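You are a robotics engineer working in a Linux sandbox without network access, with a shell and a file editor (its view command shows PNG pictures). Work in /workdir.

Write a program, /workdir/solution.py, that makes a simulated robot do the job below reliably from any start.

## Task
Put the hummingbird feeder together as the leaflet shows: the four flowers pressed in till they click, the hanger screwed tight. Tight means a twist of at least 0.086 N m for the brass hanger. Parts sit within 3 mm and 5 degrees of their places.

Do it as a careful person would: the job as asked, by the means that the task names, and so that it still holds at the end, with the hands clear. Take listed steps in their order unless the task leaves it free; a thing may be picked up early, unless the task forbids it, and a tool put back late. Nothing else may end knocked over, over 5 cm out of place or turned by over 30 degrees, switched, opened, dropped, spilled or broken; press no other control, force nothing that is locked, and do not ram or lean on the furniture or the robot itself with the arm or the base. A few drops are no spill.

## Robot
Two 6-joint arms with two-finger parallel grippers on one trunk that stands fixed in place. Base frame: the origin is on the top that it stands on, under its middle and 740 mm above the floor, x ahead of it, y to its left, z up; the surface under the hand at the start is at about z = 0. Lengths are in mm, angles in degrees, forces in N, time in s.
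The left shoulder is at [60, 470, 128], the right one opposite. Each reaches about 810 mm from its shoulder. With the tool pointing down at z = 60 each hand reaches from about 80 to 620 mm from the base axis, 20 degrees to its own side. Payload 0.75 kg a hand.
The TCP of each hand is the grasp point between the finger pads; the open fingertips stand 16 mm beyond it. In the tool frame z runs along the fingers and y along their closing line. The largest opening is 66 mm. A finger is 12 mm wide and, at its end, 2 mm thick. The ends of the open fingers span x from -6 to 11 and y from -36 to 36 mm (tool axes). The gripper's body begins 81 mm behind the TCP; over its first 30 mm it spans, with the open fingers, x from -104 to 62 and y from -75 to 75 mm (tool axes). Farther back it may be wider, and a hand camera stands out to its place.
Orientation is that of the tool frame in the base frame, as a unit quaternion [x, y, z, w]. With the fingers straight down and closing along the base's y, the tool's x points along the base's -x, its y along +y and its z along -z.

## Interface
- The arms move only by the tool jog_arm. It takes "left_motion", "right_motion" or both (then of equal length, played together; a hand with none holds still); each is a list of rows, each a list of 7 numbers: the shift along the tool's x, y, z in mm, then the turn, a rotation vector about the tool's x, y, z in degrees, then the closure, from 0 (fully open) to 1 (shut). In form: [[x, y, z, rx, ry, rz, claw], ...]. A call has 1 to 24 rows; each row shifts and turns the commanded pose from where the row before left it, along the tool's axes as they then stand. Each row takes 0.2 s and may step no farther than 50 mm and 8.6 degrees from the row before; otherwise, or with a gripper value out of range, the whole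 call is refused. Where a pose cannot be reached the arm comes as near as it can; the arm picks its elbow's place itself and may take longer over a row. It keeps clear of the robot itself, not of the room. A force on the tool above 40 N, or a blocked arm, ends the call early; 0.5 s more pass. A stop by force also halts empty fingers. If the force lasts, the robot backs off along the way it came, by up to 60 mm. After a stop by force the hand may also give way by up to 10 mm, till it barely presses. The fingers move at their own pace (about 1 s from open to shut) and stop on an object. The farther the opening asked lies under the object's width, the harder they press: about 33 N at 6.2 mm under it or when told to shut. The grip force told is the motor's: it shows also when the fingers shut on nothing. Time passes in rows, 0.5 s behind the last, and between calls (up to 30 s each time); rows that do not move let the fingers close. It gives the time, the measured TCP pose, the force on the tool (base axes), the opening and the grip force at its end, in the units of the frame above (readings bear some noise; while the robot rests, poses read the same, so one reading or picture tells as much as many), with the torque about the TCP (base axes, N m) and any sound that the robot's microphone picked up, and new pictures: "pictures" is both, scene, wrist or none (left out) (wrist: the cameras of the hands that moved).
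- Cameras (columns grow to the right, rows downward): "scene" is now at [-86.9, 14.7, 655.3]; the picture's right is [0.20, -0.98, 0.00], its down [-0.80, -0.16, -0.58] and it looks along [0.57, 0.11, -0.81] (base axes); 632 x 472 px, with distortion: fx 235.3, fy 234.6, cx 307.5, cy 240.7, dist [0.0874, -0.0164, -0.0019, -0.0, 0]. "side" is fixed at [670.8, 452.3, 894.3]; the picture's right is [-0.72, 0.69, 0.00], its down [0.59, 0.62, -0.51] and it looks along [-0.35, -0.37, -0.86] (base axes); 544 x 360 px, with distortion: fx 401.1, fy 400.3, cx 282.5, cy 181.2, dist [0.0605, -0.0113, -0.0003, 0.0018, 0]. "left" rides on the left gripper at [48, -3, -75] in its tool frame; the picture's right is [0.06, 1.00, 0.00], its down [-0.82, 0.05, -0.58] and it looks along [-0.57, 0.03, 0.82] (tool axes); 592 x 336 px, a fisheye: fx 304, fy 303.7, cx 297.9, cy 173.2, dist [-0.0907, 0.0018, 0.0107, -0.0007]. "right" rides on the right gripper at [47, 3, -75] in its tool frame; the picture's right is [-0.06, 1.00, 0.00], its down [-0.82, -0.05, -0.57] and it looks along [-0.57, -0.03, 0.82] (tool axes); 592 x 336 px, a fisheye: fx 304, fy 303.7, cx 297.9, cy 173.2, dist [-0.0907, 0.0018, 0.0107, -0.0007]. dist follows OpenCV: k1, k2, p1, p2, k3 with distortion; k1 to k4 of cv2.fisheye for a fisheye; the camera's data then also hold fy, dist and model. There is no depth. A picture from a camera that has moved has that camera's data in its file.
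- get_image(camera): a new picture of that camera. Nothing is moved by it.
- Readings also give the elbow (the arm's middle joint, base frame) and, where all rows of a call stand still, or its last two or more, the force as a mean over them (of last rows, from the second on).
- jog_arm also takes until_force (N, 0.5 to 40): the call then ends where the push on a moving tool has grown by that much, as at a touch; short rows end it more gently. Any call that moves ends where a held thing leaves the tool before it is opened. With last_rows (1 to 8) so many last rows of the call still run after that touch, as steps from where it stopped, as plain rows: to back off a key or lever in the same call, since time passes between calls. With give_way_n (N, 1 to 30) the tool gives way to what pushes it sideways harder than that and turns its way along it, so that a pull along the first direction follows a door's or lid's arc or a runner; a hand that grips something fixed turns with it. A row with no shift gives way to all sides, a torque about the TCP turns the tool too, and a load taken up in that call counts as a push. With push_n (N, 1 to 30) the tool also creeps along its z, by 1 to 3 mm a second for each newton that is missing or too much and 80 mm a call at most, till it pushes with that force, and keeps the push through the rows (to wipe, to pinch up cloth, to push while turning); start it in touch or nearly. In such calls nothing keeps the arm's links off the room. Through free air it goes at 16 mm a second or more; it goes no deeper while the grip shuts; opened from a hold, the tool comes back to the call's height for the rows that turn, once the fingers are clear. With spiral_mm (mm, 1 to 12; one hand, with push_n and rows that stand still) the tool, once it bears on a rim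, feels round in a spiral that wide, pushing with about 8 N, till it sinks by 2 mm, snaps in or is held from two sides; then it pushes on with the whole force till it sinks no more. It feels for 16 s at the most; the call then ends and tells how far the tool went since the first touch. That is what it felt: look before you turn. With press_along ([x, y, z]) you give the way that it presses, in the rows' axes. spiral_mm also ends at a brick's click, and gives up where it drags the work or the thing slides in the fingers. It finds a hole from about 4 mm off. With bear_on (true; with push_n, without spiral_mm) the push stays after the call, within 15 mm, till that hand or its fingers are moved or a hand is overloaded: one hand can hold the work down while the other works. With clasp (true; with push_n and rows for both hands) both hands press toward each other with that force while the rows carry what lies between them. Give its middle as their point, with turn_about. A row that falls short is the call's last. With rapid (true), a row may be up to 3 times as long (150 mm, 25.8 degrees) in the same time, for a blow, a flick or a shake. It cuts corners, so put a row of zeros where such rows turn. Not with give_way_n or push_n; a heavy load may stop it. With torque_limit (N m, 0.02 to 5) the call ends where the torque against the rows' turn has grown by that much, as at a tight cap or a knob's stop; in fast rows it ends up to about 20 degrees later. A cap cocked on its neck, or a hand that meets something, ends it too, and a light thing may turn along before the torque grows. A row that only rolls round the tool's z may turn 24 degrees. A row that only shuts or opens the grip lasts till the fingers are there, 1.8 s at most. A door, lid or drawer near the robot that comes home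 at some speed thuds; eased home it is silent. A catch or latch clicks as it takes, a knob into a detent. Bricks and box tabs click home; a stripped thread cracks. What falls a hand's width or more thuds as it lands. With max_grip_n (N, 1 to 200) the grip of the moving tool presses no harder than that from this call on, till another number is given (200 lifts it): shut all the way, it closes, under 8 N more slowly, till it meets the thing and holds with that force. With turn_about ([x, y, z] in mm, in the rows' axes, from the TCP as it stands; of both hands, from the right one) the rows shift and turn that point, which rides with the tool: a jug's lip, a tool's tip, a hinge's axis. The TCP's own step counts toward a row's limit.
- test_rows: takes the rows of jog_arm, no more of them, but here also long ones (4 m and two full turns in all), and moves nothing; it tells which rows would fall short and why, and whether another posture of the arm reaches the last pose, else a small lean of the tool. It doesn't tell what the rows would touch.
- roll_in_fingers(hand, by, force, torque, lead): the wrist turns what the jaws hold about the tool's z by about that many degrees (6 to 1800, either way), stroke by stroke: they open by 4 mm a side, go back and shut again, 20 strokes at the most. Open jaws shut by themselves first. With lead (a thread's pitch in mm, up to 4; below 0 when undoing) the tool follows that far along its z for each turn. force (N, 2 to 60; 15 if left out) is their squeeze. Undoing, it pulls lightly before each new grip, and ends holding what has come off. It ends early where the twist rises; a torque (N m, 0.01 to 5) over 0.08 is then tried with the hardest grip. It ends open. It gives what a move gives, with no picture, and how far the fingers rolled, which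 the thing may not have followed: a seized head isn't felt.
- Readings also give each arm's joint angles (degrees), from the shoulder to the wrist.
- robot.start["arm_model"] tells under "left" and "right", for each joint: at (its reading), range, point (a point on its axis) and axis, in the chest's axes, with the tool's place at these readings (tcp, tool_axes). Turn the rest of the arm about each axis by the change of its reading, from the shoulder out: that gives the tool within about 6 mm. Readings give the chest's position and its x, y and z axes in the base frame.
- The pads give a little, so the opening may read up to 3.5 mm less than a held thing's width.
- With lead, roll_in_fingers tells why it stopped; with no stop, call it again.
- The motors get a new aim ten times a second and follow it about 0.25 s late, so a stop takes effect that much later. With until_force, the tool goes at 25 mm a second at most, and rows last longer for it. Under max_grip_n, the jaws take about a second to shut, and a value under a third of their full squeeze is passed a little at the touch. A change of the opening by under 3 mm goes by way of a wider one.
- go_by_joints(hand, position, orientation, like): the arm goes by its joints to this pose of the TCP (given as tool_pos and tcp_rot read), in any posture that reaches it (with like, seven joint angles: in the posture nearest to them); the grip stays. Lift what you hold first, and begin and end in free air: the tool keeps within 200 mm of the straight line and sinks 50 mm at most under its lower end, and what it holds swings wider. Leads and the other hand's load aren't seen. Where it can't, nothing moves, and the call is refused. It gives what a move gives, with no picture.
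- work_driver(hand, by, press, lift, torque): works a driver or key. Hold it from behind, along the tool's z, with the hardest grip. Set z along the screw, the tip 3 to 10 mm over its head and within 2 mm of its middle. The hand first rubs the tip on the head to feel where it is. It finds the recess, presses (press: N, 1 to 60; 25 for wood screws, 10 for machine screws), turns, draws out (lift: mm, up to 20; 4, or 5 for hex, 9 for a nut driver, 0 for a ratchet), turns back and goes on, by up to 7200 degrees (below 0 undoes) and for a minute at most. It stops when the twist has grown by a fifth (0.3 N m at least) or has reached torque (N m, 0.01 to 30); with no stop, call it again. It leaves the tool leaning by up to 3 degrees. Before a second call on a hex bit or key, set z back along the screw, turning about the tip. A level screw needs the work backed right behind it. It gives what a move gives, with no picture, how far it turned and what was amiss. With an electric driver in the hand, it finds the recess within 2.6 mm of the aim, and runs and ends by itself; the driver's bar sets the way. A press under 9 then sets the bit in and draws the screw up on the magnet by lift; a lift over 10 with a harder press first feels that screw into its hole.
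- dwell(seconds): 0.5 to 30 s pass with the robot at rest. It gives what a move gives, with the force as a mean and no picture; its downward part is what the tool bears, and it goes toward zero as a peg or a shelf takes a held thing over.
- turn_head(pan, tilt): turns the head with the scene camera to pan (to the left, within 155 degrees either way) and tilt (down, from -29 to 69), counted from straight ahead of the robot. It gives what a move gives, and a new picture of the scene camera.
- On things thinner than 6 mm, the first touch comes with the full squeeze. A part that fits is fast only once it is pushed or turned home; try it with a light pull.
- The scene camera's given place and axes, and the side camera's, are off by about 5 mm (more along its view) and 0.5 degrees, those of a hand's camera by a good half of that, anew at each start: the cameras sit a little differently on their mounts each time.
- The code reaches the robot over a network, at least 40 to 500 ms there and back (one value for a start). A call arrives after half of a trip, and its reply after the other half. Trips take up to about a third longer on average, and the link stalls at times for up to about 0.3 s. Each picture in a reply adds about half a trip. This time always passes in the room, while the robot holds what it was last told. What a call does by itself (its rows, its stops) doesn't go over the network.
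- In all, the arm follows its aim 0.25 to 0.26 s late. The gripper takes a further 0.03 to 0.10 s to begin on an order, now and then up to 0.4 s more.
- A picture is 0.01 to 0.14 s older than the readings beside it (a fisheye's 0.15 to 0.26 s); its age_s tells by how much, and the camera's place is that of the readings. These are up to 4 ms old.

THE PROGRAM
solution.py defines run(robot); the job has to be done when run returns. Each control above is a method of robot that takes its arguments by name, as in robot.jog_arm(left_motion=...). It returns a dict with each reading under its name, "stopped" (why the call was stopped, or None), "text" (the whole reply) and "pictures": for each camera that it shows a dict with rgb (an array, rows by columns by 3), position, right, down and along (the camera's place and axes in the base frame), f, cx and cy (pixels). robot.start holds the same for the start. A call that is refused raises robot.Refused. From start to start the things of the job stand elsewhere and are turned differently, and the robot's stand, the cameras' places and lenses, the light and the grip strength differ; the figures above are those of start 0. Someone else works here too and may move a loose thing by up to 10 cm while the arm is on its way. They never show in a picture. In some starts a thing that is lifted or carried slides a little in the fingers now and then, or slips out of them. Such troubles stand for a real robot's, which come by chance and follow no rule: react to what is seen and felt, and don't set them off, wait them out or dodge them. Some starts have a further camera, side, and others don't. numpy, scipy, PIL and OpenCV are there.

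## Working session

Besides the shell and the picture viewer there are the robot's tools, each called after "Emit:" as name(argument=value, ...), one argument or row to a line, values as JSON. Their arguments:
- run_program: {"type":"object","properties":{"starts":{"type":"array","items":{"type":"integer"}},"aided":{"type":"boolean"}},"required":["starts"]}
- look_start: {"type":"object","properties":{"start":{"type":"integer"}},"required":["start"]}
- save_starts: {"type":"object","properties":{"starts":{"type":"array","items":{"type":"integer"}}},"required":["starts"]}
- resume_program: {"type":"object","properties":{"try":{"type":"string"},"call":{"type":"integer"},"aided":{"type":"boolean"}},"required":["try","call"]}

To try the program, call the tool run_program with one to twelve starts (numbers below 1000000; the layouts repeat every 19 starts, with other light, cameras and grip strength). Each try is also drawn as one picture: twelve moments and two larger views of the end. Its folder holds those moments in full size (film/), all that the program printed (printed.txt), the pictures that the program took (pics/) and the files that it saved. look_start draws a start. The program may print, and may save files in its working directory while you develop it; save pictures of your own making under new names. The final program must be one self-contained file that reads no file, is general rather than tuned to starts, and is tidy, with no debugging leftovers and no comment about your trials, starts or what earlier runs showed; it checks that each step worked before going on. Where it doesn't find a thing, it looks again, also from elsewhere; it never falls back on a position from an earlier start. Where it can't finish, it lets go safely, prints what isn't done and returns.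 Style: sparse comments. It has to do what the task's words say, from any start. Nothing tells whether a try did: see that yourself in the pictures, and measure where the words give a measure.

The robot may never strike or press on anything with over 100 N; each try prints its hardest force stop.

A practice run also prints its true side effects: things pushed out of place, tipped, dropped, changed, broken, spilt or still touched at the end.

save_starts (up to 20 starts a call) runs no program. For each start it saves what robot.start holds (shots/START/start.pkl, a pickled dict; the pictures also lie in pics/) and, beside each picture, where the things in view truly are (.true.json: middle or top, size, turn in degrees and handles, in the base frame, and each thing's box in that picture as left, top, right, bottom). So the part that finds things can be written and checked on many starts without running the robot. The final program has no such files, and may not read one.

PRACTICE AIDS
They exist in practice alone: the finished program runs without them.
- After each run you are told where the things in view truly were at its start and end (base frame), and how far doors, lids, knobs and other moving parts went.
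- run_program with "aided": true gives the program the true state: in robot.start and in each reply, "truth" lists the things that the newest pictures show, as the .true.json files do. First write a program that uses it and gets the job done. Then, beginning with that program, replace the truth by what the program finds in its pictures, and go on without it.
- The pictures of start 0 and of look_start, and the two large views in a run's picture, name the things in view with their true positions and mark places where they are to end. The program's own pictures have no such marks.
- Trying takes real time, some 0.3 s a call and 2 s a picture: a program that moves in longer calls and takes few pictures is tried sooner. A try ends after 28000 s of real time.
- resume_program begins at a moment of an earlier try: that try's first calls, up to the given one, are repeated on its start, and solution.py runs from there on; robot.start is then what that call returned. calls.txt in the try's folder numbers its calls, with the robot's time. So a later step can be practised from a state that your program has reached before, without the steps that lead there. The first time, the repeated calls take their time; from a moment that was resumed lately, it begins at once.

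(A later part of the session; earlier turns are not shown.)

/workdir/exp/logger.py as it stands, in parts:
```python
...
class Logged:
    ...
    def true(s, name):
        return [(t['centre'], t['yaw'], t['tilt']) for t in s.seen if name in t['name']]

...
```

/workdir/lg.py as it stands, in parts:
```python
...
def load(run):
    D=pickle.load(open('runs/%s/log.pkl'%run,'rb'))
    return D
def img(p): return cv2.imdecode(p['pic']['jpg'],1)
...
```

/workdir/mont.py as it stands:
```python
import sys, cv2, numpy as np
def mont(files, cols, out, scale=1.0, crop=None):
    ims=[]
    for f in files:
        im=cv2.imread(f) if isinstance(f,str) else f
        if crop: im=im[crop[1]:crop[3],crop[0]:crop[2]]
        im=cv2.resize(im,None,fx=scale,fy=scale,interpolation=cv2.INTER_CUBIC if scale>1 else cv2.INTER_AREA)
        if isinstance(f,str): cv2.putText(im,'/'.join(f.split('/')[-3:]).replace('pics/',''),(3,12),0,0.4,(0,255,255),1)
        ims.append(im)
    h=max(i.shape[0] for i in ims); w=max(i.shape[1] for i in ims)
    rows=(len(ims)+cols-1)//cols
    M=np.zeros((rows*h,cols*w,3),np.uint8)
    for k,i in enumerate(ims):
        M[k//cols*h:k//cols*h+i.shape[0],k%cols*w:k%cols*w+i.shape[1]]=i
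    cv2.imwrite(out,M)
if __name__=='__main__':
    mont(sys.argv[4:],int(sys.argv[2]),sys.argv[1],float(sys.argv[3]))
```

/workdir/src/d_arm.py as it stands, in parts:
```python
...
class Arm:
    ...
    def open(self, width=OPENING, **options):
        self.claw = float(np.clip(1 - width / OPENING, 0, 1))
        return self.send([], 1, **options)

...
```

```bash
cd /workdir; cat shp.py; cat exp/logger.py; cat exp/resume.py; ls exp runs | head -80
```

```text
# dev: parametric shapes, calibration, overlays
import pickle, json, glob
exec(open('src/a_geom.py').read()); exec(open('src/b_vision.py').read())
from lg import load,img,pic
from mont import mont
np.set_printoptions(precision=2,suppress=True,linewidth=200)
def flower(P):
    pet=Pose([P['pr'],0,P['pz']],turn(EY,-P['pt']))(np.vstack([circle(1,0,32)*[P['pa'],P['pb'],0]+[0,0,z] for z in (-P['th'],P['th'])]))
    pet=np.vstack([pet,circle(P['fr'],P['fz'],20)[[0,1,2,18,19]],[[0,0,P['fz']],[0,0,P['cz']]]])
    return Shape('yellow',[lathe((P['tip'],0),(P['sr'],P['sz']),(P['sr2'],P['bz']),n=24),lathe((P['br'],P['bz']),(P['br2'],P['bt']),n=32)]+[pet@turn(UP,72*k).T for k in range(5)],rims=[(0,0,P['ez'],P['er'],-1)])
PF=dict(pr=7.84,pz=22.4,pt=11.5,pa=7,pb=7.3,th=.6,tip=3.2,sr=4.55,sr2=4.7,sz=2.4,bz=8.7,br=10.2,br2=10.2,bt=19,ez=19.9,er=2.74,fr=10.2,fz=18.5,cz=22.5)
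def hanger(P):
    ring=circle(P['R'],0,120)[np.r_[:120,0]][:,[0,2,1]]+[0,0,P['rz']]
    return Shape('yellow',[lathe((P['br'],0),(P['br'],P['bz']),(P['sr'],P['cz']),n=32)],[(ring,P['r']),(rod([0,0,P['cz']],[0,0,P['rz']-P['R']],32),P['sr'])])
PH=dict(R=14.75,r=2.25,rz=65.1,br=9,bz=20.3,cz=25.7,sr=2.06)
def cover(P):
    return Shape('red',[lathe((P['R0'],0),(P['R'],P['z1']),(P['R2'],P['z']),n=120),lathe((P['br'],P['z']),(P['br'],P['H']))],rims=[(0,0,P['H'],P['hr'],-1)]+[(*(P['pr']*turn(UP,90*k)[:2,0]),P['pz'],P['pd'],-1) for k in range(4)])
PC=dict(R0=74,R=75,z1=9.2,R2=73,z=11.4,br=16.7,H=27.5,hr=3.6,pr=48,pd=5.45,pz=11.3)
def cup(P):
    return Shape('green',[lathe((P['R0'],0),(P['R'],P['H']))],rims=[(0,0,P['H'],P['Ri'],-1),(0,0,P['sz'],P['so'],1),(0,0,P['sz'],P['si'],-1)])
PU=dict(R0=20.6,R=24,H=22,Ri=20.95,sz=22,so=7.55,si=3.65)
def basin(P):
    return Shape('red',[],[(circle(P['R'],P['z'],300)[np.r_[:300,0]],P['r'])]+[(rod([P['s0'],0,P['z']],[P['R']-4,0,P['z']],8)@turn(UP,60*k).T,P['sr']) for k in range(6)],drum=(74,31),inset=Shape('yellow',[lathe((P['rr'],P['r0']),(P['rr'],P['r1']),n=16)]))
PB=dict(R=92,r=2.45,z=12.3,s0=75,sr=3.05,rr=2.65,r0=28,r1=76.7)
def edges_of(v,S,pose,r): return tuple(np.concatenate(x) for x in zip(*[match_edges(v,q,pose,r) for q in (S,S.inset) if q]))
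def draw(v,shape,pose,size=300,box=None):
    X,D,off=edges_of(v,shape,pose,2)
    uv=v.project(pose(shape.points)); lo=np.maximum(uv.min(0)-8,0); hi=np.minimum(uv.max(0)+8,v.rgb.shape[1::-1]); c=(lo+hi)/2; w=max(20,(hi-lo).max())
    if box: c,w=np.array(box[:2]),box[2]
    s=size/w; M=np.array([[s,0,size/2-s*c[0]],[0,s,size/2-s*c[1]]])
    im=cv2.warpAffine(np.uint8(255*(np.clip(v.rgb[...,::-1],0,255)/255)**.8),M,(size,size),flags=cv2.INTER_CUBIC)
    for p,o in zip(v.project(pose(X)),off):
        cv2.circle(im,tuple(np.int32((M@np.r_[p,1])*16)),14,(0,255,0) if abs(o)<1 else (255,0,255),-1,cv2.LINE_AA,4)
    return im
def calib(make,P,items,free,iters=5,zsd=1.0,tsd=.5):
    """items: dict(v,pose,z (origin height or None),tilt)"""
    from scipy.spatial import cKDTree
    P=dict(P)
    for it in range(iters):
        S=make(P); Sd=[make({**P,k:P[k]+.05}) for k in free]
        A=np.zeros((len(free),)*2); b=np.zeros(len(free)); st=[]
        for x in items:
            v=x['v']; F=fit([v],S,x['pose'],reach=4,tilt=x.get('tsd',tsd),slack=(10,10,x.get('zsd',zsd)/3)); x['fit']=F
            if not F.good(.5): continue
            x['pose']=Pose(F.pose.p*LEVEL+x['pose'].p*UP,swing(F.pose.axis,x['pose'].axis)@F.pose.R if x.get('tsd',tsd)<2 else F.pose.R); pose=F.pose
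            st.append((F.share,F.pose.p[2]-x['pose'].p[2]))
            X,D,off=edges_of(v,S,pose,3); ok=np.isfinite(off); X,D,off=X[ok],D[ok],off[ok]
            e=(pose.inv()*v.pose).p; f=v.f[0]; ray=unit(X-e)
            def dist(Sx):
                Y,N=(np.vstack(z) for z in zip(*[q.edges(e,.7/f) for q in (Sx,Sx.inset) if q])); _,k=cKDTree(np.c_[unit(Y-e)*f,N*3]).query(np.c_[ray*f,D*3])
                return ((unit(Y[k]-e)-ray)*N[k]).sum(1)*f
            d0=dist(S); Js=np.clip(np.array([(dist(s)-d0)/.05 for s in Sd]).T,-6,6)
            Dw=D@pose.R.T; Jp=np.c_[Dw,np.cross(X@pose.R.T,Dw)]*(f/norm(X-e))[:,None]
            w=1/(1+(off/.8)**2)**2
            pr=np.zeros((6,6)); pr[:3,:3]=np.diag([1e-3,1e-3,1/x.get('zsd',zsd)**2]); al=np.outer(pose.axis,pose.axis); pr[3:,3:]=(np.eye(3)-al)/np.radians(x.get('tsd',tsd))**2+al
            H=Jp.T@(Jp*w[:,None])+pr; C=Js.T@(Jp*w[:,None])
            A+=Js.T@(Js*w[:,None])-C@np.linalg.solve(H,C.T); b+=Js.T@(w*off)-C@np.linalg.solve(H,Jp.T@(w*off)+pr@pose.error_to(x['pose']))
        d=np.linalg.solve(A+np.eye(len(free))*1.0,b)
        for k,x in zip(free,np.clip(d,-1,1)): P[k]=round(P[k]+x,2)
        if it==iters-1: print(it,len(st),'of',len(items),np.mean(st,0),{k:float(P[k]) for k in free})
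    print('sigma',np.sqrt(np.diag(np.linalg.inv(A+1e-3*np.eye(len(free))))))
    return P
def views(): return pickle.load(open('v/views.pkl','rb'))
def V(e):
    v=View(pic(e))
    if 'cam' in e: v.pose=Pose(*e['cam']); v=v.without_robot().without([(Shape('dark',e['fingers']),Pose())])
    return v


import pickle, time, traceback


class Logged:
    def __init__(s, robot):
        s.robot, s.start, s.Refused, s.log, s.pics, s.tag, s.arms, s.last, s.notes = robot, robot.start, robot.Refused, [], [], '', {}, robot.start, []
        s.truth = {}
        s.out = open('notes.txt', 'w')

    def __getattr__(s, name):
        def call(**k):
            r = getattr(s.robot, name)(**k)
            if 'clock' in r:
                s.last = {a: b for a, b in r.items() if a != 'pictures'}
                s.log.append(dict(call=name, args=k, tag=s.tag, r=s.last, aim={h: a.aim.copy() for h, a in s.arms.items()}, play={h: a.play.copy() for h, a in s.arms.items()}))
                extra = [l for l in r['text'].split('\n') if not l.startswith(('left_', 'right_', 'clock', 'chest', 'head pan', 'left joints allow', 'right joints allow'))]
                if extra: s.say('  >>', ' | '.join(extra))
            for h, p in (r.get('pictures') or {}).items():
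                pic = {a: b for a, b in p.items() if a != 'rgb'}
                pic['jpg'] = cv2.imencode('.jpg', p['rgb'][..., ::-1], [cv2.IMWRITE_JPEG_QUALITY, 97, cv2.IMWRITE_JPEG_SAMPLING_FACTOR, 0x111111])[1]
                s.pics.append(dict(h=h, tag=s.tag, pic=pic, truth=r.get('truth'), r=s.last, n=len(s.log), bias={h: a.bias.copy() for h, a in s.arms.items()}, mount={h: a.mount.__dict__ for h, a in s.arms.items()}, fits=[]))
            if r.get('truth'): s.seen = r['truth']
            return r
        return call

    def say(s, *a):
        with np.printoptions(precision=2, suppress=True, linewidth=200):
            print('[%d %.0fs p%d]' % (len(s.log), s.last['clock'], len(s.pics) - 1), *[round(float(x), 2) if isinstance(x, float) else x for x in a], file=s.out, flush=True)

    def true(s, name):
        return [(t['centre'], t['yaw'], t['tilt']) for t in s.seen if name in t['name']]

    def save(s):
        pickle.dump(dict(log=s.log, pics=s.pics, start={a: b for a, b in s.start.items() if a != 'pictures'}), open('log.pkl', 'wb'))


def ev(a, b):
    return a.error_to(b) * [1, 1, 1, 57.3, 57.3, 57.3]


def run(robot):
    robot = Logged(robot)
    try:
        job(robot)
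    except Exception:
        robot.say(traceback.format_exc())
    robot.save()


class Resumed:
    def __init__(s, robot, model, chest):
        s.robot, s.Refused = robot, robot.Refused
        s.start = dict(robot.start, arm_model=model)
        s.start.setdefault('chest position', chest)
        s.start['pictures'] = {h: robot.get_image(camera=h)['pictures'][h] for h in ('left', 'right')}
    def __getattr__(s, n): return getattr(s.robot, n)
exp:
base0.py
e4.py
e5.py
e6.py
e7.py
e8.py
e9.py
logger.py
resume.py

runs:
002_start2
003_start2
003_start5
005_start12
005_start16
006_start16
006_start22
006_start26
006_start7
007_start1
007_start13
007_start2
007_start5
008_start1
008_start13
008_start5
009_start1
010_start1
011_start1
011_start2
011_start3
012_start19
012_start21
012_start22
012_start23
012_start24
012_start26
012_start29
012_start31
012_start32
012_start34
012_start35
012_start37
```

```bash
cd /workdir; cat exp/e6.py; cat dev.py lg.py t8.py
```

```text
def ev(a, b):
    return a.error_to(b) * [1, 1, 1, 57.3, 57.3, 57.3]


def run(robot):
    robot = Logged(robot)
    try:
        job(robot)
    except Exception:
        robot.say(traceback.format_exc())
    robot.save()


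def job(robot):
    say = robot.say
    A = robot.arms = {h: Arm(robot, h) for h in ('left', 'right')}
    L, R = A['left'], A['right']
    S = Survey(A.values())
    T = {}
    for t in robot.start['truth']:
        T.setdefault(t['name'].split()[-1], []).append(Pose([*t['centre'][:2], t['foot_top_z'][0]], turn(UP, t['yaw'])))
    def az(a, p): return heading(p - a.chain.shoulder)
    def home(a): return Pose([260, 330 if a is L else -330, 230], hand_turn(az(a, np.array([260, 330 if a is L else -330, 0]))))
    def view_pose(a, c, dy=0, lean=0, dist=200, side=0):
        Rr = turn(level(az(a, c)), side) @ hand_turn(az(a, c) + dy, lean)
        return Pose(c - Rr @ (unit([-0.42, 0, 0.89]) * dist + np.array([48, 0, -75.])), Rr)
    def to(a, pose, **k): return a.go(a.solve(pose, 0), **k)
    def grasp_pose(point, Rr): return Pose(point - Rr @ TIP, Rr)
    for a in (L, R):
        h = home(a)
        a.take(robot.go_by_joints(hand=a.side, position=h.p.tolist(), orientation=Rotation.from_matrix(h.R).as_quat().tolist()))
        a.aim = a.chain.joints(h); a.play = np.clip(a.aim - a.q - SAG * a.chain.gravity(a.q), -BAND, BAND)
        F = a.find_fingers(); say(a.side, 'fingers', F.share, F.pose.p)
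    def calibrate(a, pose, place=None, n=2):
        for dy, lean, side in ((0, 10, 0), (40, 25, 10))[:n]:
            to(a, view_pose(a, pose([0, 0, 30]), dy, lean, 230, side), wait=3)
            v = a.look()
            F = search(v, BASIN, [pose], 40, tilt=8, spin=10)
            if F.good():
                place = S.new_place(F.pose) if place is None else place
                S.add(a, v, F, place); pose = S.pose(place)
        say('bias', np.degrees(L.bias), np.degrees(R.bias), pose.p, robot.true('basin'))
        return pose, place
    basin, _ = calibrate(L, T['basin'][0])

    def tr(n, near=None):
        t = robot.true(n)
        if near is not None and t: t = [min(t, key=lambda x: norm(np.array(x[0]) - near))]
        return ' '.join('%d,%d,%d/%d/%d' % (*c, y, k) for c, y, k in t)
    def pick(a, name, shape, pose, depth, width, yaw, lift, lean=0, spins=(0,)):
        top = shape.points[:, 2].max()
        Rr = hand_turn(yaw, lean)
        a.claw = 1 - width / 66
        for up, rad in ((55, 60), (15, 15)):
            to(a, grasp_pose(pose([0, 0, top + up]), Rr), wait=2)
            v = a.look(); F = search(v, shape, [pose * Pose(R=turn(UP, s)) for s in spins], rad, tilt=1, slack=(15, 15, 2)); say(name, F.share, F.count, ev(pose, F.pose))
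            if F.good(.4): pose = F.pose
        g = grasp_pose(pose([0, 0, depth]), Rr)
        a.move(g, 10, wait=1); a.settle(g, 1.2)
        a.open(0)
        v = a.look(); F = fit(v, shape, pose); held = a.pose.inv() * F.pose; say('held', a.width, F.share, F.count, ev(pose, F.pose))
        a.move(a.pose.shifted(lift * UP), 15, wait=2)
        v = a.look(); F = fit(v, shape, a.pose * held); say('lifted', a.width, F.share, F.count, ev(a.pose * held, F.pose), tr(name, F.pose.p))
        return a.pose.inv() * F.pose
    held = pick(L, 'basin', BASIN, basin, 55, 30, az(L, basin.p), 35)
    others = [p.p for n in ('flower', 'cup', 'hanger') for p in T[n]]
    def room(p):
        b = np.maximum(abs(T['board'][0].inv()(p)[:2]) - [105, 65], 0)
        return min([norm(p[:2] - o[:2]) - 35 for o in others] + [norm(b) - 5, norm(p[:2] - T['cover'][0].p[:2]) - 85, norm(p) - 125]) - 95
    spots = [np.array([x, y, 0.]) for x in range(120, 420, 10) for y in range(-150, 200, 10)]
    spot = min(spots, key=lambda p: max(max(norm((p - a.chain.shoulder)[:2]) for a in (L, R)), 500) + 1000 * (room(p) < 0) - .1 * min(room(p), 30))
    goal = Pose(spot, turn(UP, az(L, spot) - az(L, basin.p)) @ turn(UP, heading(basin.R[:, 0])))
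    L.move(goal.shifted(35 * UP) * held.inv(), 25, wait=1)
    L.move(goal.shifted(-2 * UP) * held.inv(), 8, wait=1)
    L.open(30); L.move(L.pose.shifted(70 * UP), 20)
    basin, place = calibrate(L, goal, n=1)
    to(L, home(L))
    basin, place = calibrate(R, basin, place)
    def watch(a): to(a, view_pose(a, basin([0, 0, 60]), 0, 35, 260), wait=1)
    watch(R)
    held = pick(L, 'cover', COVER, T['cover'][0], 14, 56, az(L, T['cover'][0].p), 95)
    now = L.pose * held
    yaw = heading(now.R[:, 0]) + az(L, basin.p) - az(L, now.p)
    L.move(Pose(basin([0, 0, 95]), turn(UP, yaw)) * held.inv(), 25, wait=2)
    anchor = BASIN
    def observe(eye, a, name, shape, target):
        v = eye.look(); C = search(v, shape, [a.pose * held], 6, tilt=3)
        v.hide(C.pose(shape.points)); B = search(v, anchor, [basin], 8, tilt=2)
        seen = basin * B.pose.inv() * C.pose
        say(eye.side[0], name, round(C.share, 2), C.count, round(B.share, 2), B.count, 'rel', seen.p - target, 'tilt', np.degrees(seen.axis)[:2].round(1), 'F', a.force, tr(name, seen.p), tr('basin'))
        return seen
    def insert(eye, a, name, shape, target, hover, floor, other=None):
        for k in range(3):
            seen = observe(eye, a, name, shape, target)
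            goal = Pose(target + hover * UP, swing(seen.axis, UP) @ seen.R)
            if k and norm((seen.p - goal.p)[:2]) < 1: break
            a.move(goal * seen.inv() * a.pose, 6, wait=2)
        if other: observe(other, a, name, shape, target)
        for k in range(12):
            z = a.pose.p[2]
            a.move(a.pose.shifted(-(4 if seen.p[2] > target[2] - 8 else 10) * UP), 2, wait=1)
            seen = observe(eye, a, name, shape, target)
            if seen.p[2] < floor or a.force[2] > 9: break
        if other: observe(other, a, name, shape, target)
        return seen
    seen = insert(R, L, 'cover', COVER, basin([0, 0, 68]), 4, 0)
    L.open(56); L.move(L.pose.shifted(70 * UP), 20, wait=1)
    robot.tag = 'seated'
    v = R.look(); C = fit(v, COVER, seen); v.hide(C.pose(COVER.points)); B = search(v, BASIN, [basin], 8)
    seat = B.pose.inv() * C.pose; say('seat', seat.p, np.degrees(seat.axis), tr('cover'))
    for dy, lean in ((0, 0), (40, 20)):
        to(L, view_pose(L, basin([0, 0, 30]), dy, lean, 230), wait=2); L.look()
    robot.tag = ''
    z = seat.p[2]; up = z * UP
    anchor = Shape('red', [h + up for h in COVER.hulls], [PERCH], [(x, y, c + z, *r) for x, y, c, *r in COVER.rims[1:]], drum=(74, 31))
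    basin = Pose(B.pose.p * [1, 1, 0], turn(UP, heading(C.pose.R[:, 0])))
    watch(L)
    flowers = [Pose([*t['centre'][:2], 0], turn(UP, t['yaw'])) for t in robot.start['truth'] if 'flower' in t['name'] and not t['tilt']]
    flowers.sort(key=lambda f: norm(f.p - R.chain.shoulder))
    for k, f in enumerate(flowers[:2]):
        to(R, Pose([*R.pose.p[:2], 170], hand_turn(az(R, R.pose.p)))); to(R, Pose([*f.p[:2], 170], hand_turn(az(R, f.p))))
        held = pick(R, 'flower', FLOWER, f, 13, 48, az(R, f.p), 120, spins=(0, 24, 48))
        port = sorted(basin(PORTS + up), key=lambda p: -norm(p - R.chain.shoulder))[k]
        Rr = hand_turn(heading(port - basin.p))
        to(R, Pose(grasp_pose(port + 80 * UP, Rr).p, Rr)); R.move(grasp_pose(port + 28 * UP, Rr), 15, wait=2)
        seen = insert(R, R, 'flower', FLOWER, port, 3, port[2] - 7.5, L)
        R.open(44); R.move(R.pose.shifted(25 * UP), 10, wait=1); held = R.pose.inv() * seen
        seen = observe(R, R, 'flower', FLOWER, port); observe(L, R, 'flower', FLOWER, port)
        R.open(0); g = grasp_pose(seen([0, 0, 28]), Rr); R.move(g, 8, wait=1); R.settle(g)
        for j in range(9):
            R.move(R.pose.shifted(-4 * UP), 2, wait=1); L.look()
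            say('press', R.pose(TIP) - port, R.force, tr('flower', port))
            if R.force[2] > 24: break
        R.move(R.pose.shifted(25 * UP), 10); R.open(); R.move(R.pose.shifted(10 * UP), 10, wait=1); held = R.pose.inv() * seen
        observe(R, R, 'flower', FLOWER, port); observe(L, R, 'flower', FLOWER, port)
    R.move(R.pose.shifted(60 * UP)); to(L, home(L)); watch(R)
    held = pick(L, 'cup', CUP, T['cup'][0], 8, 66, az(L, T['cup'][0].p), 95)
    now = L.pose * held
    L.move(Pose(basin([0, 0, 92]), turn(UP, heading(now.R[:, 0]) + az(L, basin.p) - az(L, now.p))) * held.inv(), 25, wait=2)
    insert(L, L, 'cup', CUP, basin([0, 0, 77]), 3, 0, R)
    L.open(); L.move(L.pose.shifted(70 * UP), 20, wait=1); L.look(); say('cup', tr('cup'))
    watch(L)
    h = T['hanger'][0]
    to(R, Pose([*R.pose.p[:2], 200], hand_turn(az(R, R.pose.p)))); to(R, Pose([*h.p[:2], 200], hand_turn(az(R, h.p))))
    held = pick(R, 'hanger', HANGER, h, 46, 36, az(R, h.p) + wrap(heading(h.R[:, 0]) - az(R, h.p), 180), 100)
    Rr = hand_turn(az(R, basin.p) + 100)
    to(R, Pose(basin([0, 0, 100 + 46 + 16]), Rr), wait=2)
    insert(R, R, 'hanger', HANGER, basin([0, 0, 77]), 3, 0, L)
    for k in range(8):
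        for j in range(2):
            R.send([R.aim + np.radians([0, 0, 0, 0, 0, 7.5 * i]) for i in range(1, 13)], 1); L.look()
            say('turn', np.degrees(R.q[5]), np.degrees(R.aim - R.q)[5], R.reply['right_torque'], R.force, R.width, R.pose.p[2], tr('hanger'), tr('basin'))
        z = R.pose.p[2]
        R.move(R.pose.shifted(3 * UP)); R.open(44); R.send([R.aim - np.radians([0, 0, 0, 0, 0, 7.5 * i]) for i in range(1, 25)], 1)
        held = R.pose.inv() * Pose(basin([0, 0, 70]), turn(UP, heading(R.pose.R[:, 0])))
        v = R.look(); v = L.look(); say('regrip', R.pose.p[2], tr('hanger'))
        R.open(0); R.move(R.pose.shifted(-3 * UP))
    R.open(44); R.move(R.pose.shifted(60 * UP), 20, wait=1); L.look(); R.look()
import glob,pickle,json
for f in sorted(glob.glob('src/[a-z]_*.py')): exec(open(f).read())
np.set_printoptions(precision=2,suppress=True,linewidth=200)
from lg import load,img,pic
from mont import mont
_st=pickle.load(open('shots/0/start.pkl','rb'))
CH={h:Chain(_st['arm_model'][h],np.array(_st['chest position'])) for h in ('left','right')}
def tool(r,h): return Pose(r[h+'_tool_pos'],Rotation.from_quat(r[h+'_tcp_rot']).as_matrix())
def joints(r,h): return CH[h].joints(tool(r,h),np.radians(r[h+'_joint angles'][6]))
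def ev(a,b): return a.error_to(b)*[1,1,1,57.3,57.3,57.3]
def draw(v,shape,pose,size=300,hidden=None,box=None):
    X,D,off=find_edges(v,shape,pose,2,3,v.hidden if hidden is None else hidden)
    uv=v.project(pose(shape.points)); lo=np.maximum(uv.min(0)-12,0); hi=np.minimum(uv.max(0)+12,v.rgb.shape[1::-1]); c=(lo+hi)/2; w=max(20,(hi-lo).max())
    if box: c,w=np.array(box[:2]),box[2]
    s=size/w; M=np.array([[s,0,size/2-s*c[0]],[0,s,size/2-s*c[1]]])
    im=cv2.warpAffine(v.rgb[...,::-1].astype(np.uint8),M,(size,size),flags=cv2.INTER_CUBIC)
    for p,o in zip(v.project(pose(X)),off):
        cv2.circle(im,tuple(np.int32((M@np.r_[p,1])*16)),14,(0,255,0) if abs(o)<1 else (255,0,255),-1,cv2.LINE_AA,4)
    return im
def view_of(p,bias=None):
    h=p['h']; v=View(pic(p))
    if h in CH:
        T=tool(p['r'],h); v.tool=CH[h].pose(joints(p['r'],h)+(p['bias'][h] if bias is None else bias[h])); v.pose=v.tool*Pose(**p['mount'][h])
        v.hide_dark()
        for hull in finger_hulls(p['r'][h+'_grip_width']): v.hide(v.tool(hull))
    return v
def true_pose(t,mid):
    return Pose(np.array(t['centre'])-mid*UP,turn(UP,t['yaw']))
import pickle, cv2, numpy as np, sys
from mont import mont
def load(run):
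    D=pickle.load(open('runs/%s/log.pkl'%run,'rb'))
    return D
def img(p): return cv2.imdecode(p['pic']['jpg'],1)
def pic(p): return dict(p['pic'],rgb=img(p)[...,::-1])
if __name__=='__main__':
    # lg.py cols scale run:i,j run:k ...   (suffix r = rotate 180)
    ims=[]
    for a in sys.argv[3:]:
        run,ids=a.split(':'); D=load(run)
        for i in ids.split(','):
            im=img(D['pics'][int(i.rstrip('r'))])
            if im.shape[0]==336: im=im[:,46:-46]
            im=np.uint8(255*(im/255.)**.8)
            if i.endswith('r'): im=im[::-1,::-1]
            im=np.ascontiguousarray(im); cv2.putText(im,run+':'+i,(3,12),0,.4,(0,255,255),1); ims.append(im)
    mont(ims,int(sys.argv[1]),'v/a.png',float(sys.argv[2]))
# dumps views (with final calibration) of old-format runs to views.pkl, using the old code
import glob,pickle
for f in sorted(glob.glob('old/src1/[a-z]_*.py')): exec(open(f).read())
from lg import load,pic
out=[]
for run in sorted(glob.glob('runs/012_*'))+['runs/008_start1','runs/008_start5','runs/008_start13','runs/007_start1','runs/007_start2','runs/007_start5','runs/007_start13']:
    D=load(run[5:]); st=D['start']; CH={h:Chain(st['arm_model'][h],np.array(st['chest position'])) for h in ('left','right')}
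    for i,p in enumerate(D['pics']):
        h=p['h']; e=dict(run=run[5:],i=i,h=h,tag=p['tag'],pic=p['pic'],truth=p['truth'],fingers=[])
        if h in CH:
            if i<2: continue
            r=p['r']; T=Pose(r[h+'_tool_pos'],Rotation.from_quat(r[h+'_tcp_rot']).as_matrix())
            told=Pose(**D['pics'][0]['mount'][h]); v=View(pic(p)); q=CH[h].joints(v.pose*told.inv(),np.radians(r[h+'_joint angles'][6]))
            tool=CH[h].pose(q+D['pics'][-1]['bias'][h]); cam=tool*Pose(**p['mount'][h]); e.update(tool=(tool.p,tool.R),cam=(cam.p,cam.R),width=r[h+'_grip_width'],fingers=[tool(x) for x in finger_hulls(r[h+'_grip_width'])])
        out.append(e)
pickle.dump(out,open('v/views.pkl','wb')); print(len(out))
```

View /workdir/start0/pics/000_scene.png

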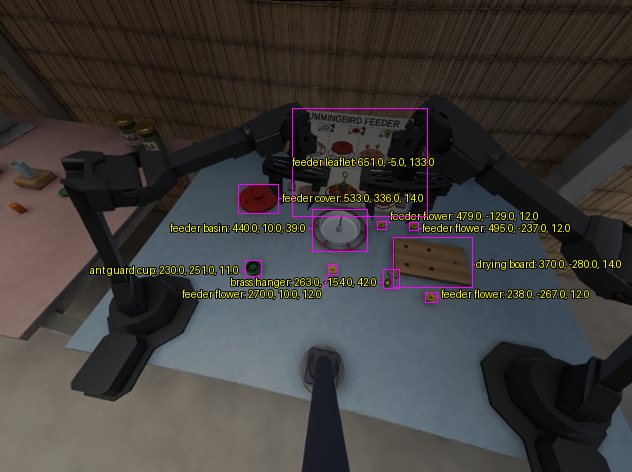

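```bash
cd /workdir; cat exp/e9.py; python3 - <<'E'
import json,glob
for s in range(19):
    T=json.load(open(glob.glob('shots/%d/pics/*scene.true.json'%s)[0]))
    if s==0: print(T if isinstance(T,dict) else T[:2])
    T=T['things'] if isinstance(T,dict) and 'things' in T else T
    print(s,' '.join('%s(%d,%d,%d|%d%s)'%(t['name'].split()[-1][:3],*t['centre'],t['yaw'],('|t%d'%t['tilt']) if t['tilt'] else '') for t in sorted(T,key=lambda t:t['name'].split()[-1])))
E
```

```text
def job(robot):
    say = robot.say
    A = robot.arms = {h: Arm(robot, h) for h in ('left', 'right')}
    L, R = A['left'], A['right']
    S = Survey(A.values())
    def az(a, p): return heading(p - a.chain.shoulder)
    def view_pose(a, c, dy=0, lean=0, dist=200, side=0):
        Rr = turn(level(az(a, c)), side) @ hand_turn(az(a, c) + dy, lean)
        return Pose(c - Rr @ (unit([-0.42, 0, 0.89]) * dist + np.array([48, 0, -75.])), Rr)
    def to(a, pose, **k): return a.go(a.solve(pose, 0), **k)
    def home(a): return Pose([300, a.chain.shoulder[1], 230], hand_turn(0))
    for a in (L, R):
        h = home(a)
        a.take(robot.go_by_joints(hand=a.side, position=h.p.tolist(), orientation=Rotation.from_matrix(h.R).as_quat().tolist()))
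        a.aim = a.chain.joints(h); a.play = np.clip(a.aim - a.q - SAG * a.chain.gravity(a.q), -BAND, BAND)
        F = a.find_fingers(); say(a.side, 'fingers', F.share, F.pose.p)
    robot.tag = 'scene'
    robot.turn_head(pan=0, tilt=55)
    T = {}
    for t in robot.seen:
        T.setdefault(t['name'].split()[-1], []).append(Pose([*t['centre'][:2], t['foot_top_z'][0]], turn(UP, t['yaw'])))
    pose, place = T['basin'][0], None
    for a, names in ((L, ('cover', 'cup')), (R, ('flower', 'hanger'))):
        robot.tag = 'basin'
        for dy, lean, side in ((0, 15, 0), (30, 25, 10)):
            to(a, view_pose(a, pose([0, 0, 30]), dy, lean, 250, side), wait=3)
            v = a.look()
            F = search(v, BASIN, [pose], 40, tilt=8, spin=10)
            if F.good():
                place = S.new_place(F.pose) if place is None else place
                S.add(a, v, F, place); pose = S.pose(place)
        for n in names:
            robot.tag = n
            for t in T[n]:
                to(a, view_pose(a, t.p * [1, 1, 0] + 15 * UP, 0, 10, 260), wait=2); a.look()
                if n in ('flower', 'hanger'):
                    to(a, view_pose(a, t.p * [1, 1, 0] + (15 if n == 'flower' else 60) * UP, 0, 10, 190), wait=2); a.look()
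                    to(a, a.pose.shifted(60 * UP))
        to(a, home(a))
{'time_s': 0.0, 'things': [{'name': 'feeder basin', 'centre': [440.0, 10.0, 39.0], 'size': [190.0, 187.0, 78.0], 'yaw': 91.0, 'tilt': 0, 'foot_top_z': [0.0, 78.0], 'box': [312, 209, 367, 251]}, {'name': 'feeder cover', 'centre': [533.0, 336.0, 14.0], 'size': [153.0, 153.0, 28.0], 'yaw': -132.0, 'tilt': 0, 'foot_top_z': [0.0, 28.0], 'box': [238, 184, 278, 213]}, {'name': 'ant guard cup', 'centre': [230.0, 251.0, 11.0], 'size': [48.0, 48.0, 22.0], 'yaw': 48.0, 'tilt': 0, 'foot_top_z': [0.0, 22.0], 'box': [245, 260, 261, 276]}, {'name': 'brass hanger', 'centre': [263.0, -154.0, 42.0], 'size': [36.0, 19.0, 83.0], 'yaw': -116.0, 'tilt': 0, 'foot_top_z': [0.0, 83.0], 'box': [383, 269, 399, 288]}, {'name': 'feeder flower', 'centre': [495.0, -237.0, 12.0], 'size': [28.0, 28.0, 24.0], 'yaw': -26.0, 'tilt': 0, 'foot_top_z': [0.0, 24.0], 'box': [409, 222, 418, 230]}, {'name': 'feeder flower', 'centre': [479.0, -129.0, 12.0], 'size': [28.0, 28.0, 24.0], 'yaw': 141.0, 'tilt': 0, 'foot_top_z': [0.0, 24.0], 'box': [377, 221, 386, 229]}, {'name': 'feeder flower', 'centre': [270.0, 10.0, 12.0], 'size': [28.0, 28.0, 24.0], 'yaw': -39.0, 'tilt': 0, 'foot_top_z': [0.0, 24.0], 'box': [328, 264, 337, 274]}, {'name': 'feeder flower', 'centre': [238.0, -267.0, 12.0], 'size': [28.0, 28.0, 24.0], 'yaw': 150.0, 'tilt': 0, 'foot_top_z': [0.0, 24.0], 'box': [425, 292, 437, 302]}, {'name': 'drying board', 'centre': [370.0, -280.0, 14.0], 'size': [210.0, 130.0, 28.0], 'yaw': -90.0, 'tilt': 0, 'foot_top_z': [0.0, 28.0], 'box': [393, 237, 472, 287]}, {'name': 'feeder leaflet', 'centre': [651.0, -5.0, 133.0], 'size': [420.0, 193.0, 265.0], 'yaw': -90.0, 'tilt': 0, 'foot_top_z': [0.0, 265.0], 'box': [292, 108, 427, 216]}]}
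0 bas(440,10,39|91) boa(370,-280,14|-90) cov(533,336,14|-132) cup(230,251,11|48) flo(495,-237,12|-26) flo(479,-129,12|141) flo(270,10,12|-39) flo(238,-267,12|150) han(263,-154,42|-116) lea(651,-5,133|-90)
1 bas(351,80,39|-38) boa(370,-180,14|-90) cov(306,442,14|-125) cup(132,141,11|136) flo(479,-273,12|165) flo(534,-28,12|-167) flo(241,-183,12|-17) flo(499,-217,12|159) han(245,-99,42|-54) lea(641,309,133|-86)
2 bas(402,85,39|-21) boa(370,-180,14|-90) cov(413,483,14|17) cup(376,285,11|-107) flo(248,-258,12|-168|t180) flo(496,-118,12|142) flo(253,-342,12|149) flo(211,-93,12|151) han(400,-278,58|50) lea(675,286,133|-93)
3 bas(412,108,39|106) boa(429,-213,14|-112) cov(366,336,14|-11) cup(229,131,11|-50) flo(176,-215,12|-58) flo(481,-51,12|12) flo(196,10,12|7) flo(249,30,12|-80) han(492,-130,58|-130) lea(679,279,133|-86)
4 bas(379,40,39|-40) boa(351,-271,14|-89) cov(366,303,14|-106) cup(195,213,11|-179) flo(200,-162,12|3) flo(488,-372,12|-152) flo(174,-216,12|-8) flo(458,-152,12|34) han(321,-431,7|-8|t96) lea(709,126,133|-89)
5 bas(372,87,39|138) boa(352,-197,14|-95) cov(456,388,14|-61) cup(256,344,11|160) flo(460,-356,12|-163) flo(238,-177,12|126|t180) flo(503,-161,12|90) flo(499,-267,12|-137) han(382,-141,58|88) lea(692,228,133|-94)
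6 bas(402,-95,39|88) boa(320,-330,14|-90) cov(380,143,14|132) cup(154,179,11|168) flo(211,-140,12|142) flo(481,-364,12|-77) flo(262,-198,12|-69) flo(428,-288,12|-46) han(209,-300,42|160) lea(618,-67,133|-92)
7 bas(218,49,39|-102) boa(283,-272,14|-90) cov(316,280,14|-101) cup(143,259,11|160) flo(547,-119,12|24) flo(409,-61,12|84) flo(240,-124,12|91) flo(384,0,12|168) han(237,-204,58|92) lea(584,268,133|-86)
8 bas(444,166,39|-71) boa(370,-180,14|-90) cov(345,431,14|-59) cup(204,234,11|-2) flo(389,11,12|12) flo(128,-64,12|-155) flo(373,-383,12|-146) flo(530,-27,12|88) han(411,-219,58|21) lea(704,168,133|-85)
9 bas(391,4,39|167) boa(370,-280,14|-90) cov(192,300,14|137) cup(224,36,11|179) flo(362,-145,12|90) flo(214,-115,12|-31) flo(150,-229,12|-36) flo(480,-183,12|129) han(490,-255,42|-160) lea(702,88,133|-88)
10 bas(364,141,39|79) boa(370,-180,14|-90) cov(356,435,14|165) cup(107,106,11|-176) flo(466,-219,12|-164) flo(279,-37,12|-86) flo(491,-27,12|52) flo(291,-66,11|11|t75) han(265,-272,42|140) lea(679,297,133|-88)
11 bas(433,145,39|83) boa(431,-217,14|-99) cov(390,398,14|-159) cup(156,196,11|71) flo(266,-10,12|-16) flo(353,-30,12|-146) flo(265,-308,12|59) flo(174,-168,12|-87) han(485,-234,58|-126) lea(705,127,133|-92)
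12 bas(188,85,39|-94) boa(188,-184,14|-92) cov(296,356,14|4) cup(158,284,11|-44) flo(305,-188,12|166) flo(423,-194,12|-106) flo(356,9,12|140) flo(137,-300,12|-11) han(189,-114,58|-100) lea(532,138,133|-88)
13 bas(313,139,39|23) boa(370,-180,14|-90) cov(491,415,14|-10) cup(211,311,11|120) flo(251,-240,12|-22) flo(516,-50,12|-75) flo(301,-316,11|151|t74) flo(537,72,12|-102) han(408,-320,42|164) lea(712,185,133|-90)
14 bas(391,140,39|-47) boa(370,-180,14|-90) cov(333,458,14|11) cup(106,206,11|146) flo(522,-113,12|160) flo(480,-291,12|-19) flo(552,-35,12|-150) flo(536,-268,12|14) han(277,-41,42|111)
15 bas(422,172,39|172) boa(466,-121,14|-85) cov(256,422,14|160) cup(160,174,11|-150) flo(555,-47,11|31|t74) flo(305,-54,12|5) flo(442,-315,12|79) flo(211,-212,12|140) han(235,-156,42|-8) lea(672,231,133|-91)
16 bas(270,27,39|-166) boa(320,-230,14|-90) cov(366,266,14|25) cup(195,350,11|-38) flo(521,-314,12|-24) flo(114,-92,12|-85) flo(504,-111,12|-17) flo(383,-393,12|-28) han(204,-259,7|124|t96) lea(666,159,133|-91)
17 bas(362,161,39|-167) boa(320,-230,14|-90) cov(296,410,14|-29) cup(108,98,11|-137) flo(429,-167,12|6) flo(487,-356,12|152) flo(297,-4,12|53) flo(129,-28,12|-161) han(222,-244,42|-62) lea(643,196,133|-86)
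18 bas(269,-67,39|87) boa(220,-330,14|-90) cov(311,308,14|20) cup(34,245,11|120) flo(290,-525,12|124) flo(364,-371,12|-20) flo(127,-329,12|104) flo(420,-307,12|-126) han(86,-261,42|-109) jar(570,800,59|-101)
```

```bash
cd /workdir; ls -la v/views.pkl; python3 - <<'E'
from lg import *
import glob
ims=[]
for r in sorted(glob.glob('runs/012_*'))[:6]:
    D=load(r[5:])
    ps=[p for p in D['pics'] if p['h']=='scene']
    print(r,len(ps),[p['tag'] for p in ps], D['start'].get('head pan, tilt'))
    ims.append(np.uint8(255*(img(ps[0])[60:400,60:580]/255.)**.75))
mont(ims,3,'v/a.png',1.2)
E
```

```text
-rw-r--r-- 1 agent agent 59131510 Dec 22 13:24 v/views.pkl
runs/012_start19 1 ['scene'] [-1.7, 45.1]
runs/012_start21 1 ['scene'] [9.2, 48.5]
runs/012_start22 1 ['scene'] [3.1, 57.6]
runs/012_start23 1 ['scene'] [-3.6, 57.7]
runs/012_start24 1 ['scene'] [11.6, 46.1]
runs/012_start26 1 ['scene'] [5.8, 58.6]
```

View /workdir/v/a.png

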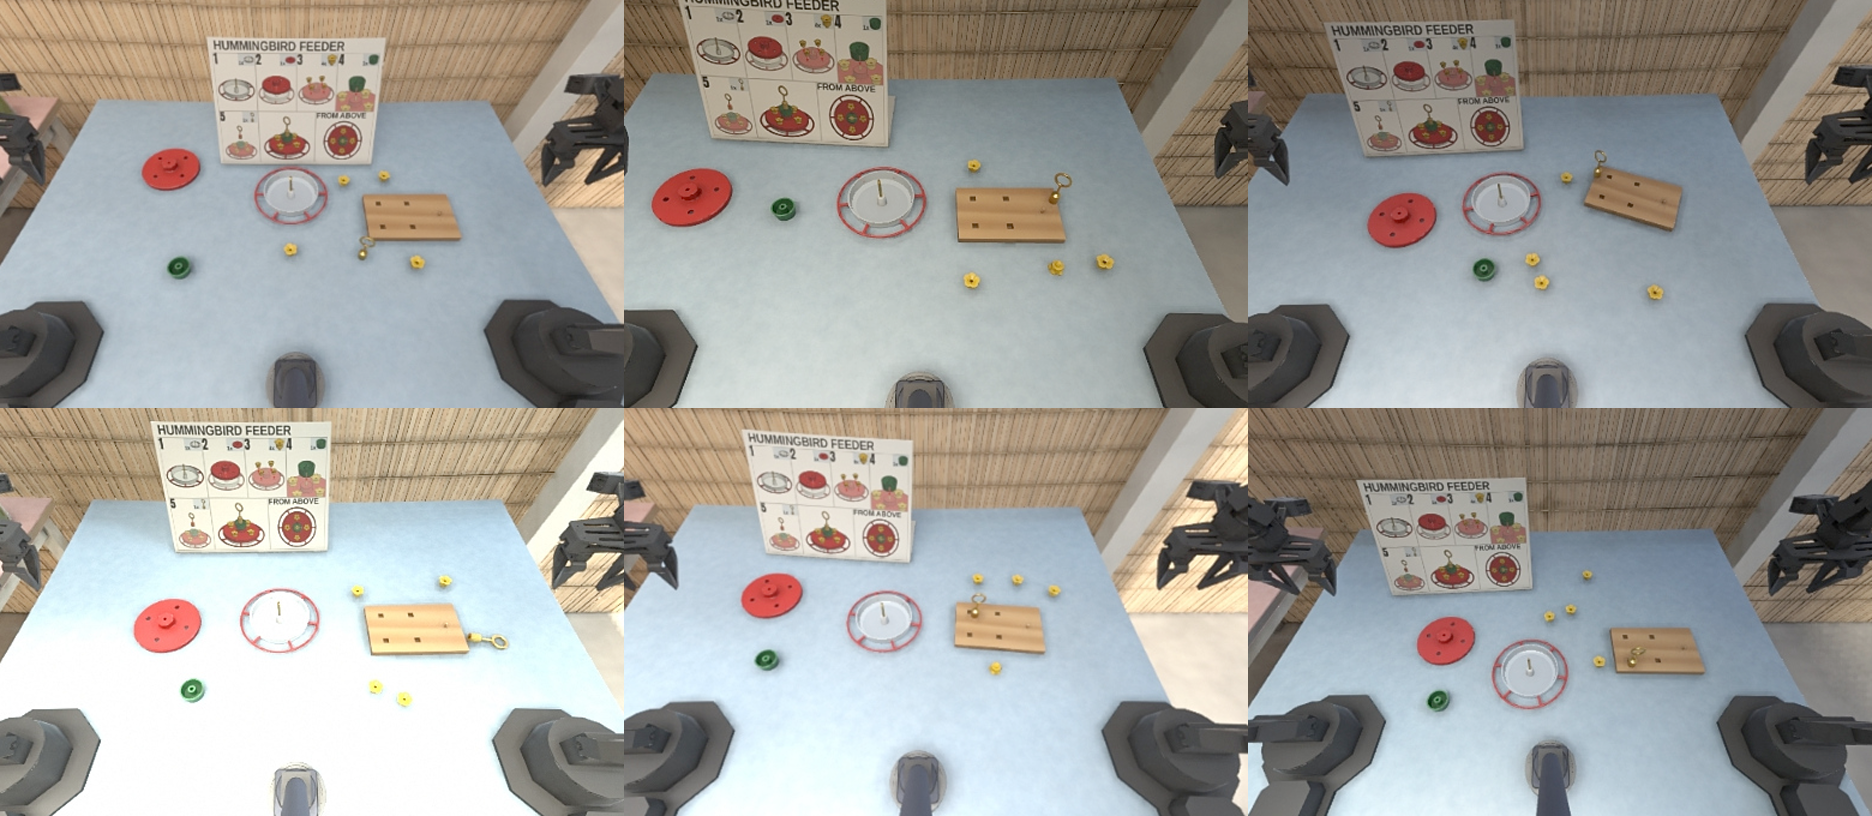

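```bash
cd /workdir; sed -n 1,60p exp/e7.py | cut -c1-260; grep -v '>>' runs/010_start1/notes.txt | cut -c1-170 | tail -50; cat runs/0*/notes.txt | grep '>>' | sed 's/^\[[^]]*\] *>> //; s/[0-9.-]\+/N/g' | sort | uniq -c | sort -rn | head -20 | cut -c1-330
```

```text
MODEL={'left': {'at': [52.99, 22.65, 0.0, 59.02, 0.03, 99.67, 52.69], 'range': [[-175.0, 175.0], [-104.0, 70.0], [0.0, 0.0], [2.0, 178.0], [-175.0, 175.0], [-105.0, 126.0], [-175.0, 175.0]], 'point': [[60.0, 470.0, -48.0], [60.0, 470.0, 0.0], [60.0, 470.0, 0.0
CHEST=[-0.0, 0.0, 128.0]
BIAS={'left': [0.012405729456368758, -0.0025132012755385382, -0.0009290300888715472, -0.03878105411612621, -0.03154766822193966, 0.03356282476501611], 'right': [0.007215310538562641, -0.006855966209971917, 0.004480083685842654, -0.00512172193036818, -0.0414421
AIM={'left': [-1.2114525953146846, -0.4300883022695256, 2.3399544264610324, 0.03689951178574989, 0.6271058586799437, -0.03327896094973431], 'right': [1.205341380652704, 0.6695235239336471, 0.8881852199304592, 0.1070564076589169, 1.6400371121689228, -1.83018216
def job(robot):
    say = robot.say
    A = robot.arms = {h: Arm(robot, h) for h in ('left', 'right')}
    L, R = A['left'], A['right']
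    for h in A: A[h].bias = np.array(BIAS[h]); A[h].aim = np.array(AIM[h])
    R.claw = 1
    def tr(n): return ' '.join('%d,%d,%d/%d/%d' % (*c, y, k) for c, y, k in robot.true(n))
    def twist(deg, n):
        R.send([R.aim + np.radians([0, 0, 0, 0, 0, deg / n * i]) for i in range(1, n + 1)], 2); L.look()
        say('turn', np.degrees(R.q[5]), np.degrees(R.aim - R.q)[5], R.reply['right_torque'][2], R.force[2], R.width, R.pose.p[2], tr('hanger'), tr('basin'))
    for k in range(12): twist(15, 3)
    def back():
        R.move(R.pose.shifted(3 * UP)); R.open(44); R.send([R.aim - np.radians([0, 0, 0, 0, 0, 7.5 * i]) for i in range(1, 25)], 1)
        R.open(0); R.move(R.pose.shifted(-3 * UP))
    back()
    for k in range(12): twist(15, 3)
    back()
    for k in range(4): twist(15, 3)
    for j in range(4):
        R.move(R.pose.shifted(-8 * UP), 3, wait=2); say('press', R.force)
        for k in range(6): twist(4, 2)
    R.open(44); R.move(R.pose.shifted(60 * UP), 20, wait=1); L.look()
_run = run
def run(robot): _run(Resumed(robot, MODEL, CHEST))
[7 455s p6] turn -0.58 0.72 0.08 5.6 5.1 130.03 221,32,112/-111/0 221,32,39/-61/0
[8 457s p7] turn 14.41 0.73 0.17 3.4 5.0 129.82 221,32,112/-125/0 221,32,39/-62/0
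[9 459s p8] turn 29.47 0.67 0.17 7.8 5.0 129.72 221,32,112/-140/0 221,32,39/-69/0
[10 461s p9] turn 44.49 0.64 0.2 8.3 4.9 129.71 220,32,112/-156/0 220,32,39/-83/0
[11 463s p10] turn 59.46 0.68 0.16 5.6 4.8 129.59 220,31,112/-171/0 220,31,39/-97/0
[12 465s p11] turn 74.67 0.47 0.17 3.8 4.8 129.48 220,32,112/174/0 220,32,39/-112/0
[19 478s p12] turn -90.41 0.55 0.12 3.4 4.8 129.1 219,32,112/159/0 219,32,39/-126/0
[20 480s p13] turn -75.5 0.64 0.24 8.9 4.9 128.93 219,33,112/145/0 219,33,39/-139/0
[21 482s p14] turn -60.55 0.69 0.16 1.7 4.9 129.1 219,32,112/130/0 219,32,39/-153/0
[22 484s p15] turn -45.51 0.65 0.15 1.4 4.7 128.92 219,34,112/116/0 219,34,39/-167/0
[23 486s p16] turn -30.36 0.5 0.17 6.7 4.8 128.63 219,35,112/100/0 219,35,39/177/0
[24 488s p17] turn -15.75 0.89 0.18 4.7 4.8 128.65 220,35,112/85/0 220,35,39/163/0
[25 490s p18] turn -0.35 0.5 0.18 5.2 4.8 128.53 220,34,112/70/0 220,34,39/148/0
[26 492s p19] turn 14.4 0.74 0.18 7.1 4.7 128.78 220,33,112/56/0 220,33,39/135/0
[27 494s p20] turn 29.45 0.69 0.16 5.4 4.5 128.71 221,33,112/41/0 221,33,39/120/0
[28 495s p21] turn 44.6 0.54 0.16 5.8 4.5 128.6 221,32,112/25/0 221,32,39/105/0
[29 497s p22] turn 59.53 0.61 0.21 4.2 4.4 128.23 221,31,112/10/0 221,31,39/90/0
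[30 499s p23] turn 74.45 0.69 0.16 8.7 4.4 128.25 221,31,112/-6/0 221,31,39/75/0
[37 513s p24] turn -90.47 0.61 0.21 8.3 4.9 129.23 222,32,112/-21/0 222,32,39/60/0
[38 515s p25] turn -75.63 0.77 0.19 6.4 4.9 129.3 221,31,112/-36/0 221,31,39/45/0
[39 517s p26] turn -60.29 0.44 0.2 4.2 4.8 128.97 220,30,112/-51/0 220,30,39/31/0
[40 519s p27] turn -45.35 0.49 0.16 3.6 4.8 128.91 219,32,112/-65/0 219,32,39/16/0
[41 521s p27] press [ 1.2  5.2 14.5]
[42 523s p28] turn -42.63 1.02 0.23 12.2 4.8 128.83 219,32,111/-67/0 219,32,39/15/0
[43 524s p29] turn -38.68 1.07 0.24 11.6 4.9 128.84 219,33,111/-71/0 219,33,39/12/0
[44 526s p30] turn -34.4 0.78 0.27 9.8 4.9 128.75 219,33,111/-76/0 219,33,39/9/0
[45 528s p31] turn -30.54 0.93 0.25 10.1 4.9 128.46 219,33,111/-80/0 219,33,39/6/0
[46 530s p32] turn -26.7 1.08 0.18 11.1 4.9 128.38 219,34,111/-83/0 219,34,39/2/0
[47 532s p33] turn -22.47 0.86 0.25 10.6 4.9 128.38 219,34,111/-88/0 219,34,39/-2/0
[48 533s p33] press [ 0.4  4.8 18.8]
[49 535s p34] turn -19.44 1.07 0.35 15.8 5.0 128.36 219,34,111/-91/0 219,34,39/-3/0
[50 537s p35] turn -15.72 1.35 0.37 18.7 5.0 128.27 219,35,111/-94/0 219,35,39/-5/0
[51 538s p36] turn -11.39 1.02 0.36 17.2 5.0 128.31 220,36,111/-98/0 220,36,39/-8/0
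[52 540s p37] turn -7.68 1.31 0.34 18.7 5.0 128.12 220,36,111/-102/0 220,36,39/-11/0
[53 542s p38] turn -3.37 1.0 0.39 15.4 5.0 127.42 220,36,111/-106/0 220,36,39/-15/0
[54 544s p39] turn 0.55 1.08 0.37 14.5 5.0 126.99 221,35,111/-110/0 221,35,39/-18/0
[55 546s p39] press [ 1.4  5.5 21.8]
[56 547s p40] turn 3.58 1.3 0.46 19.9 4.8 124.71 222,36,111/-114/0 222,36,39/-20/0
[57 549s p41] turn 7.82 1.06 0.39 19.6 4.7 124.33 223,37,111/-118/0 223,37,39/-24/0
[58 550s p42] turn 11.94 0.95 0.4 19.4 4.7 123.68 224,36,111/-123/0 224,36,39/-28/0
[59 552s p43] turn 15.61 1.27 0.43 20.8 4.6 123.5 224,36,111/-126/0 224,36,39/-30/0
[60 554s p44] turn 19.87 1.01 0.43 19.7 4.6 123.51 225,36,111/-130/0 225,36,39/-34/0
[61 556s p45] turn 23.71 1.17 0.43 20.5 4.6 122.69 226,36,111/-133/0 226,36,39/-37/0
[62 558s p45] press [ 3.3  5.6 24.3]
[63 559s p46] turn 26.93 1.23 0.4 22.2 4.4 118.73 227,36,111/-137/0 227,36,39/-40/0
[64 561s p47] turn 30.72 1.43 0.44 21.6 4.4 118.25 228,36,112/-141/0 228,37,39/-43/0
[65 563s p48] turn 35.17 0.99 0.43 22.1 4.4 117.43 230,36,112/-145/0 229,36,39/-47/0
[66 564s p49] turn 39.11 1.04 0.4 18.4 4.4 115.68 231,36,112/-148/0 231,36,39/-49/0
[67 566s p50] turn 43.14 1.02 0.41 19.6 2.8 114.03 232,36,111/-153/0 232,36,39/-53/0
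[68 568s p51] turn 47.25 0.91 0.37 17.5 3.1 114.12 233,36,111/-157/0 233,36,39/-57/0
     11 stops so far: N, the hardest at N N
      7 left hand out of reach, approached as far as the arm can: row N (row N: joint N at its end (N is at the shoulder); short by N mm and N degrees)
      5 left hand out of reach, approached as far as the arm can: row N (row N: the arm would meet the robot's body; short by N mm and N degrees)
      4 right hand out of reach, approached as far as the arm can: row N (row N: the arm would meet the robot's body; short by N mm and N degrees)
      1 stops so far: N, the hardest at N N | stopped in row N (left hand): the force on the tool passed its limit at N N (the readings are from after the stop); the commanded pose is now the measured one
      1 right hand out of reach, approached as far as the arm can: row N (row N: the arm is stretched; short by N mm and N degrees)
      1 left hand out of reach, approached as far as the arm can: row N (row N: the arm would meet the robot's body; short by N mm and N degrees) | stops so far: N, the hardest at N N
      1 heard: snap
```

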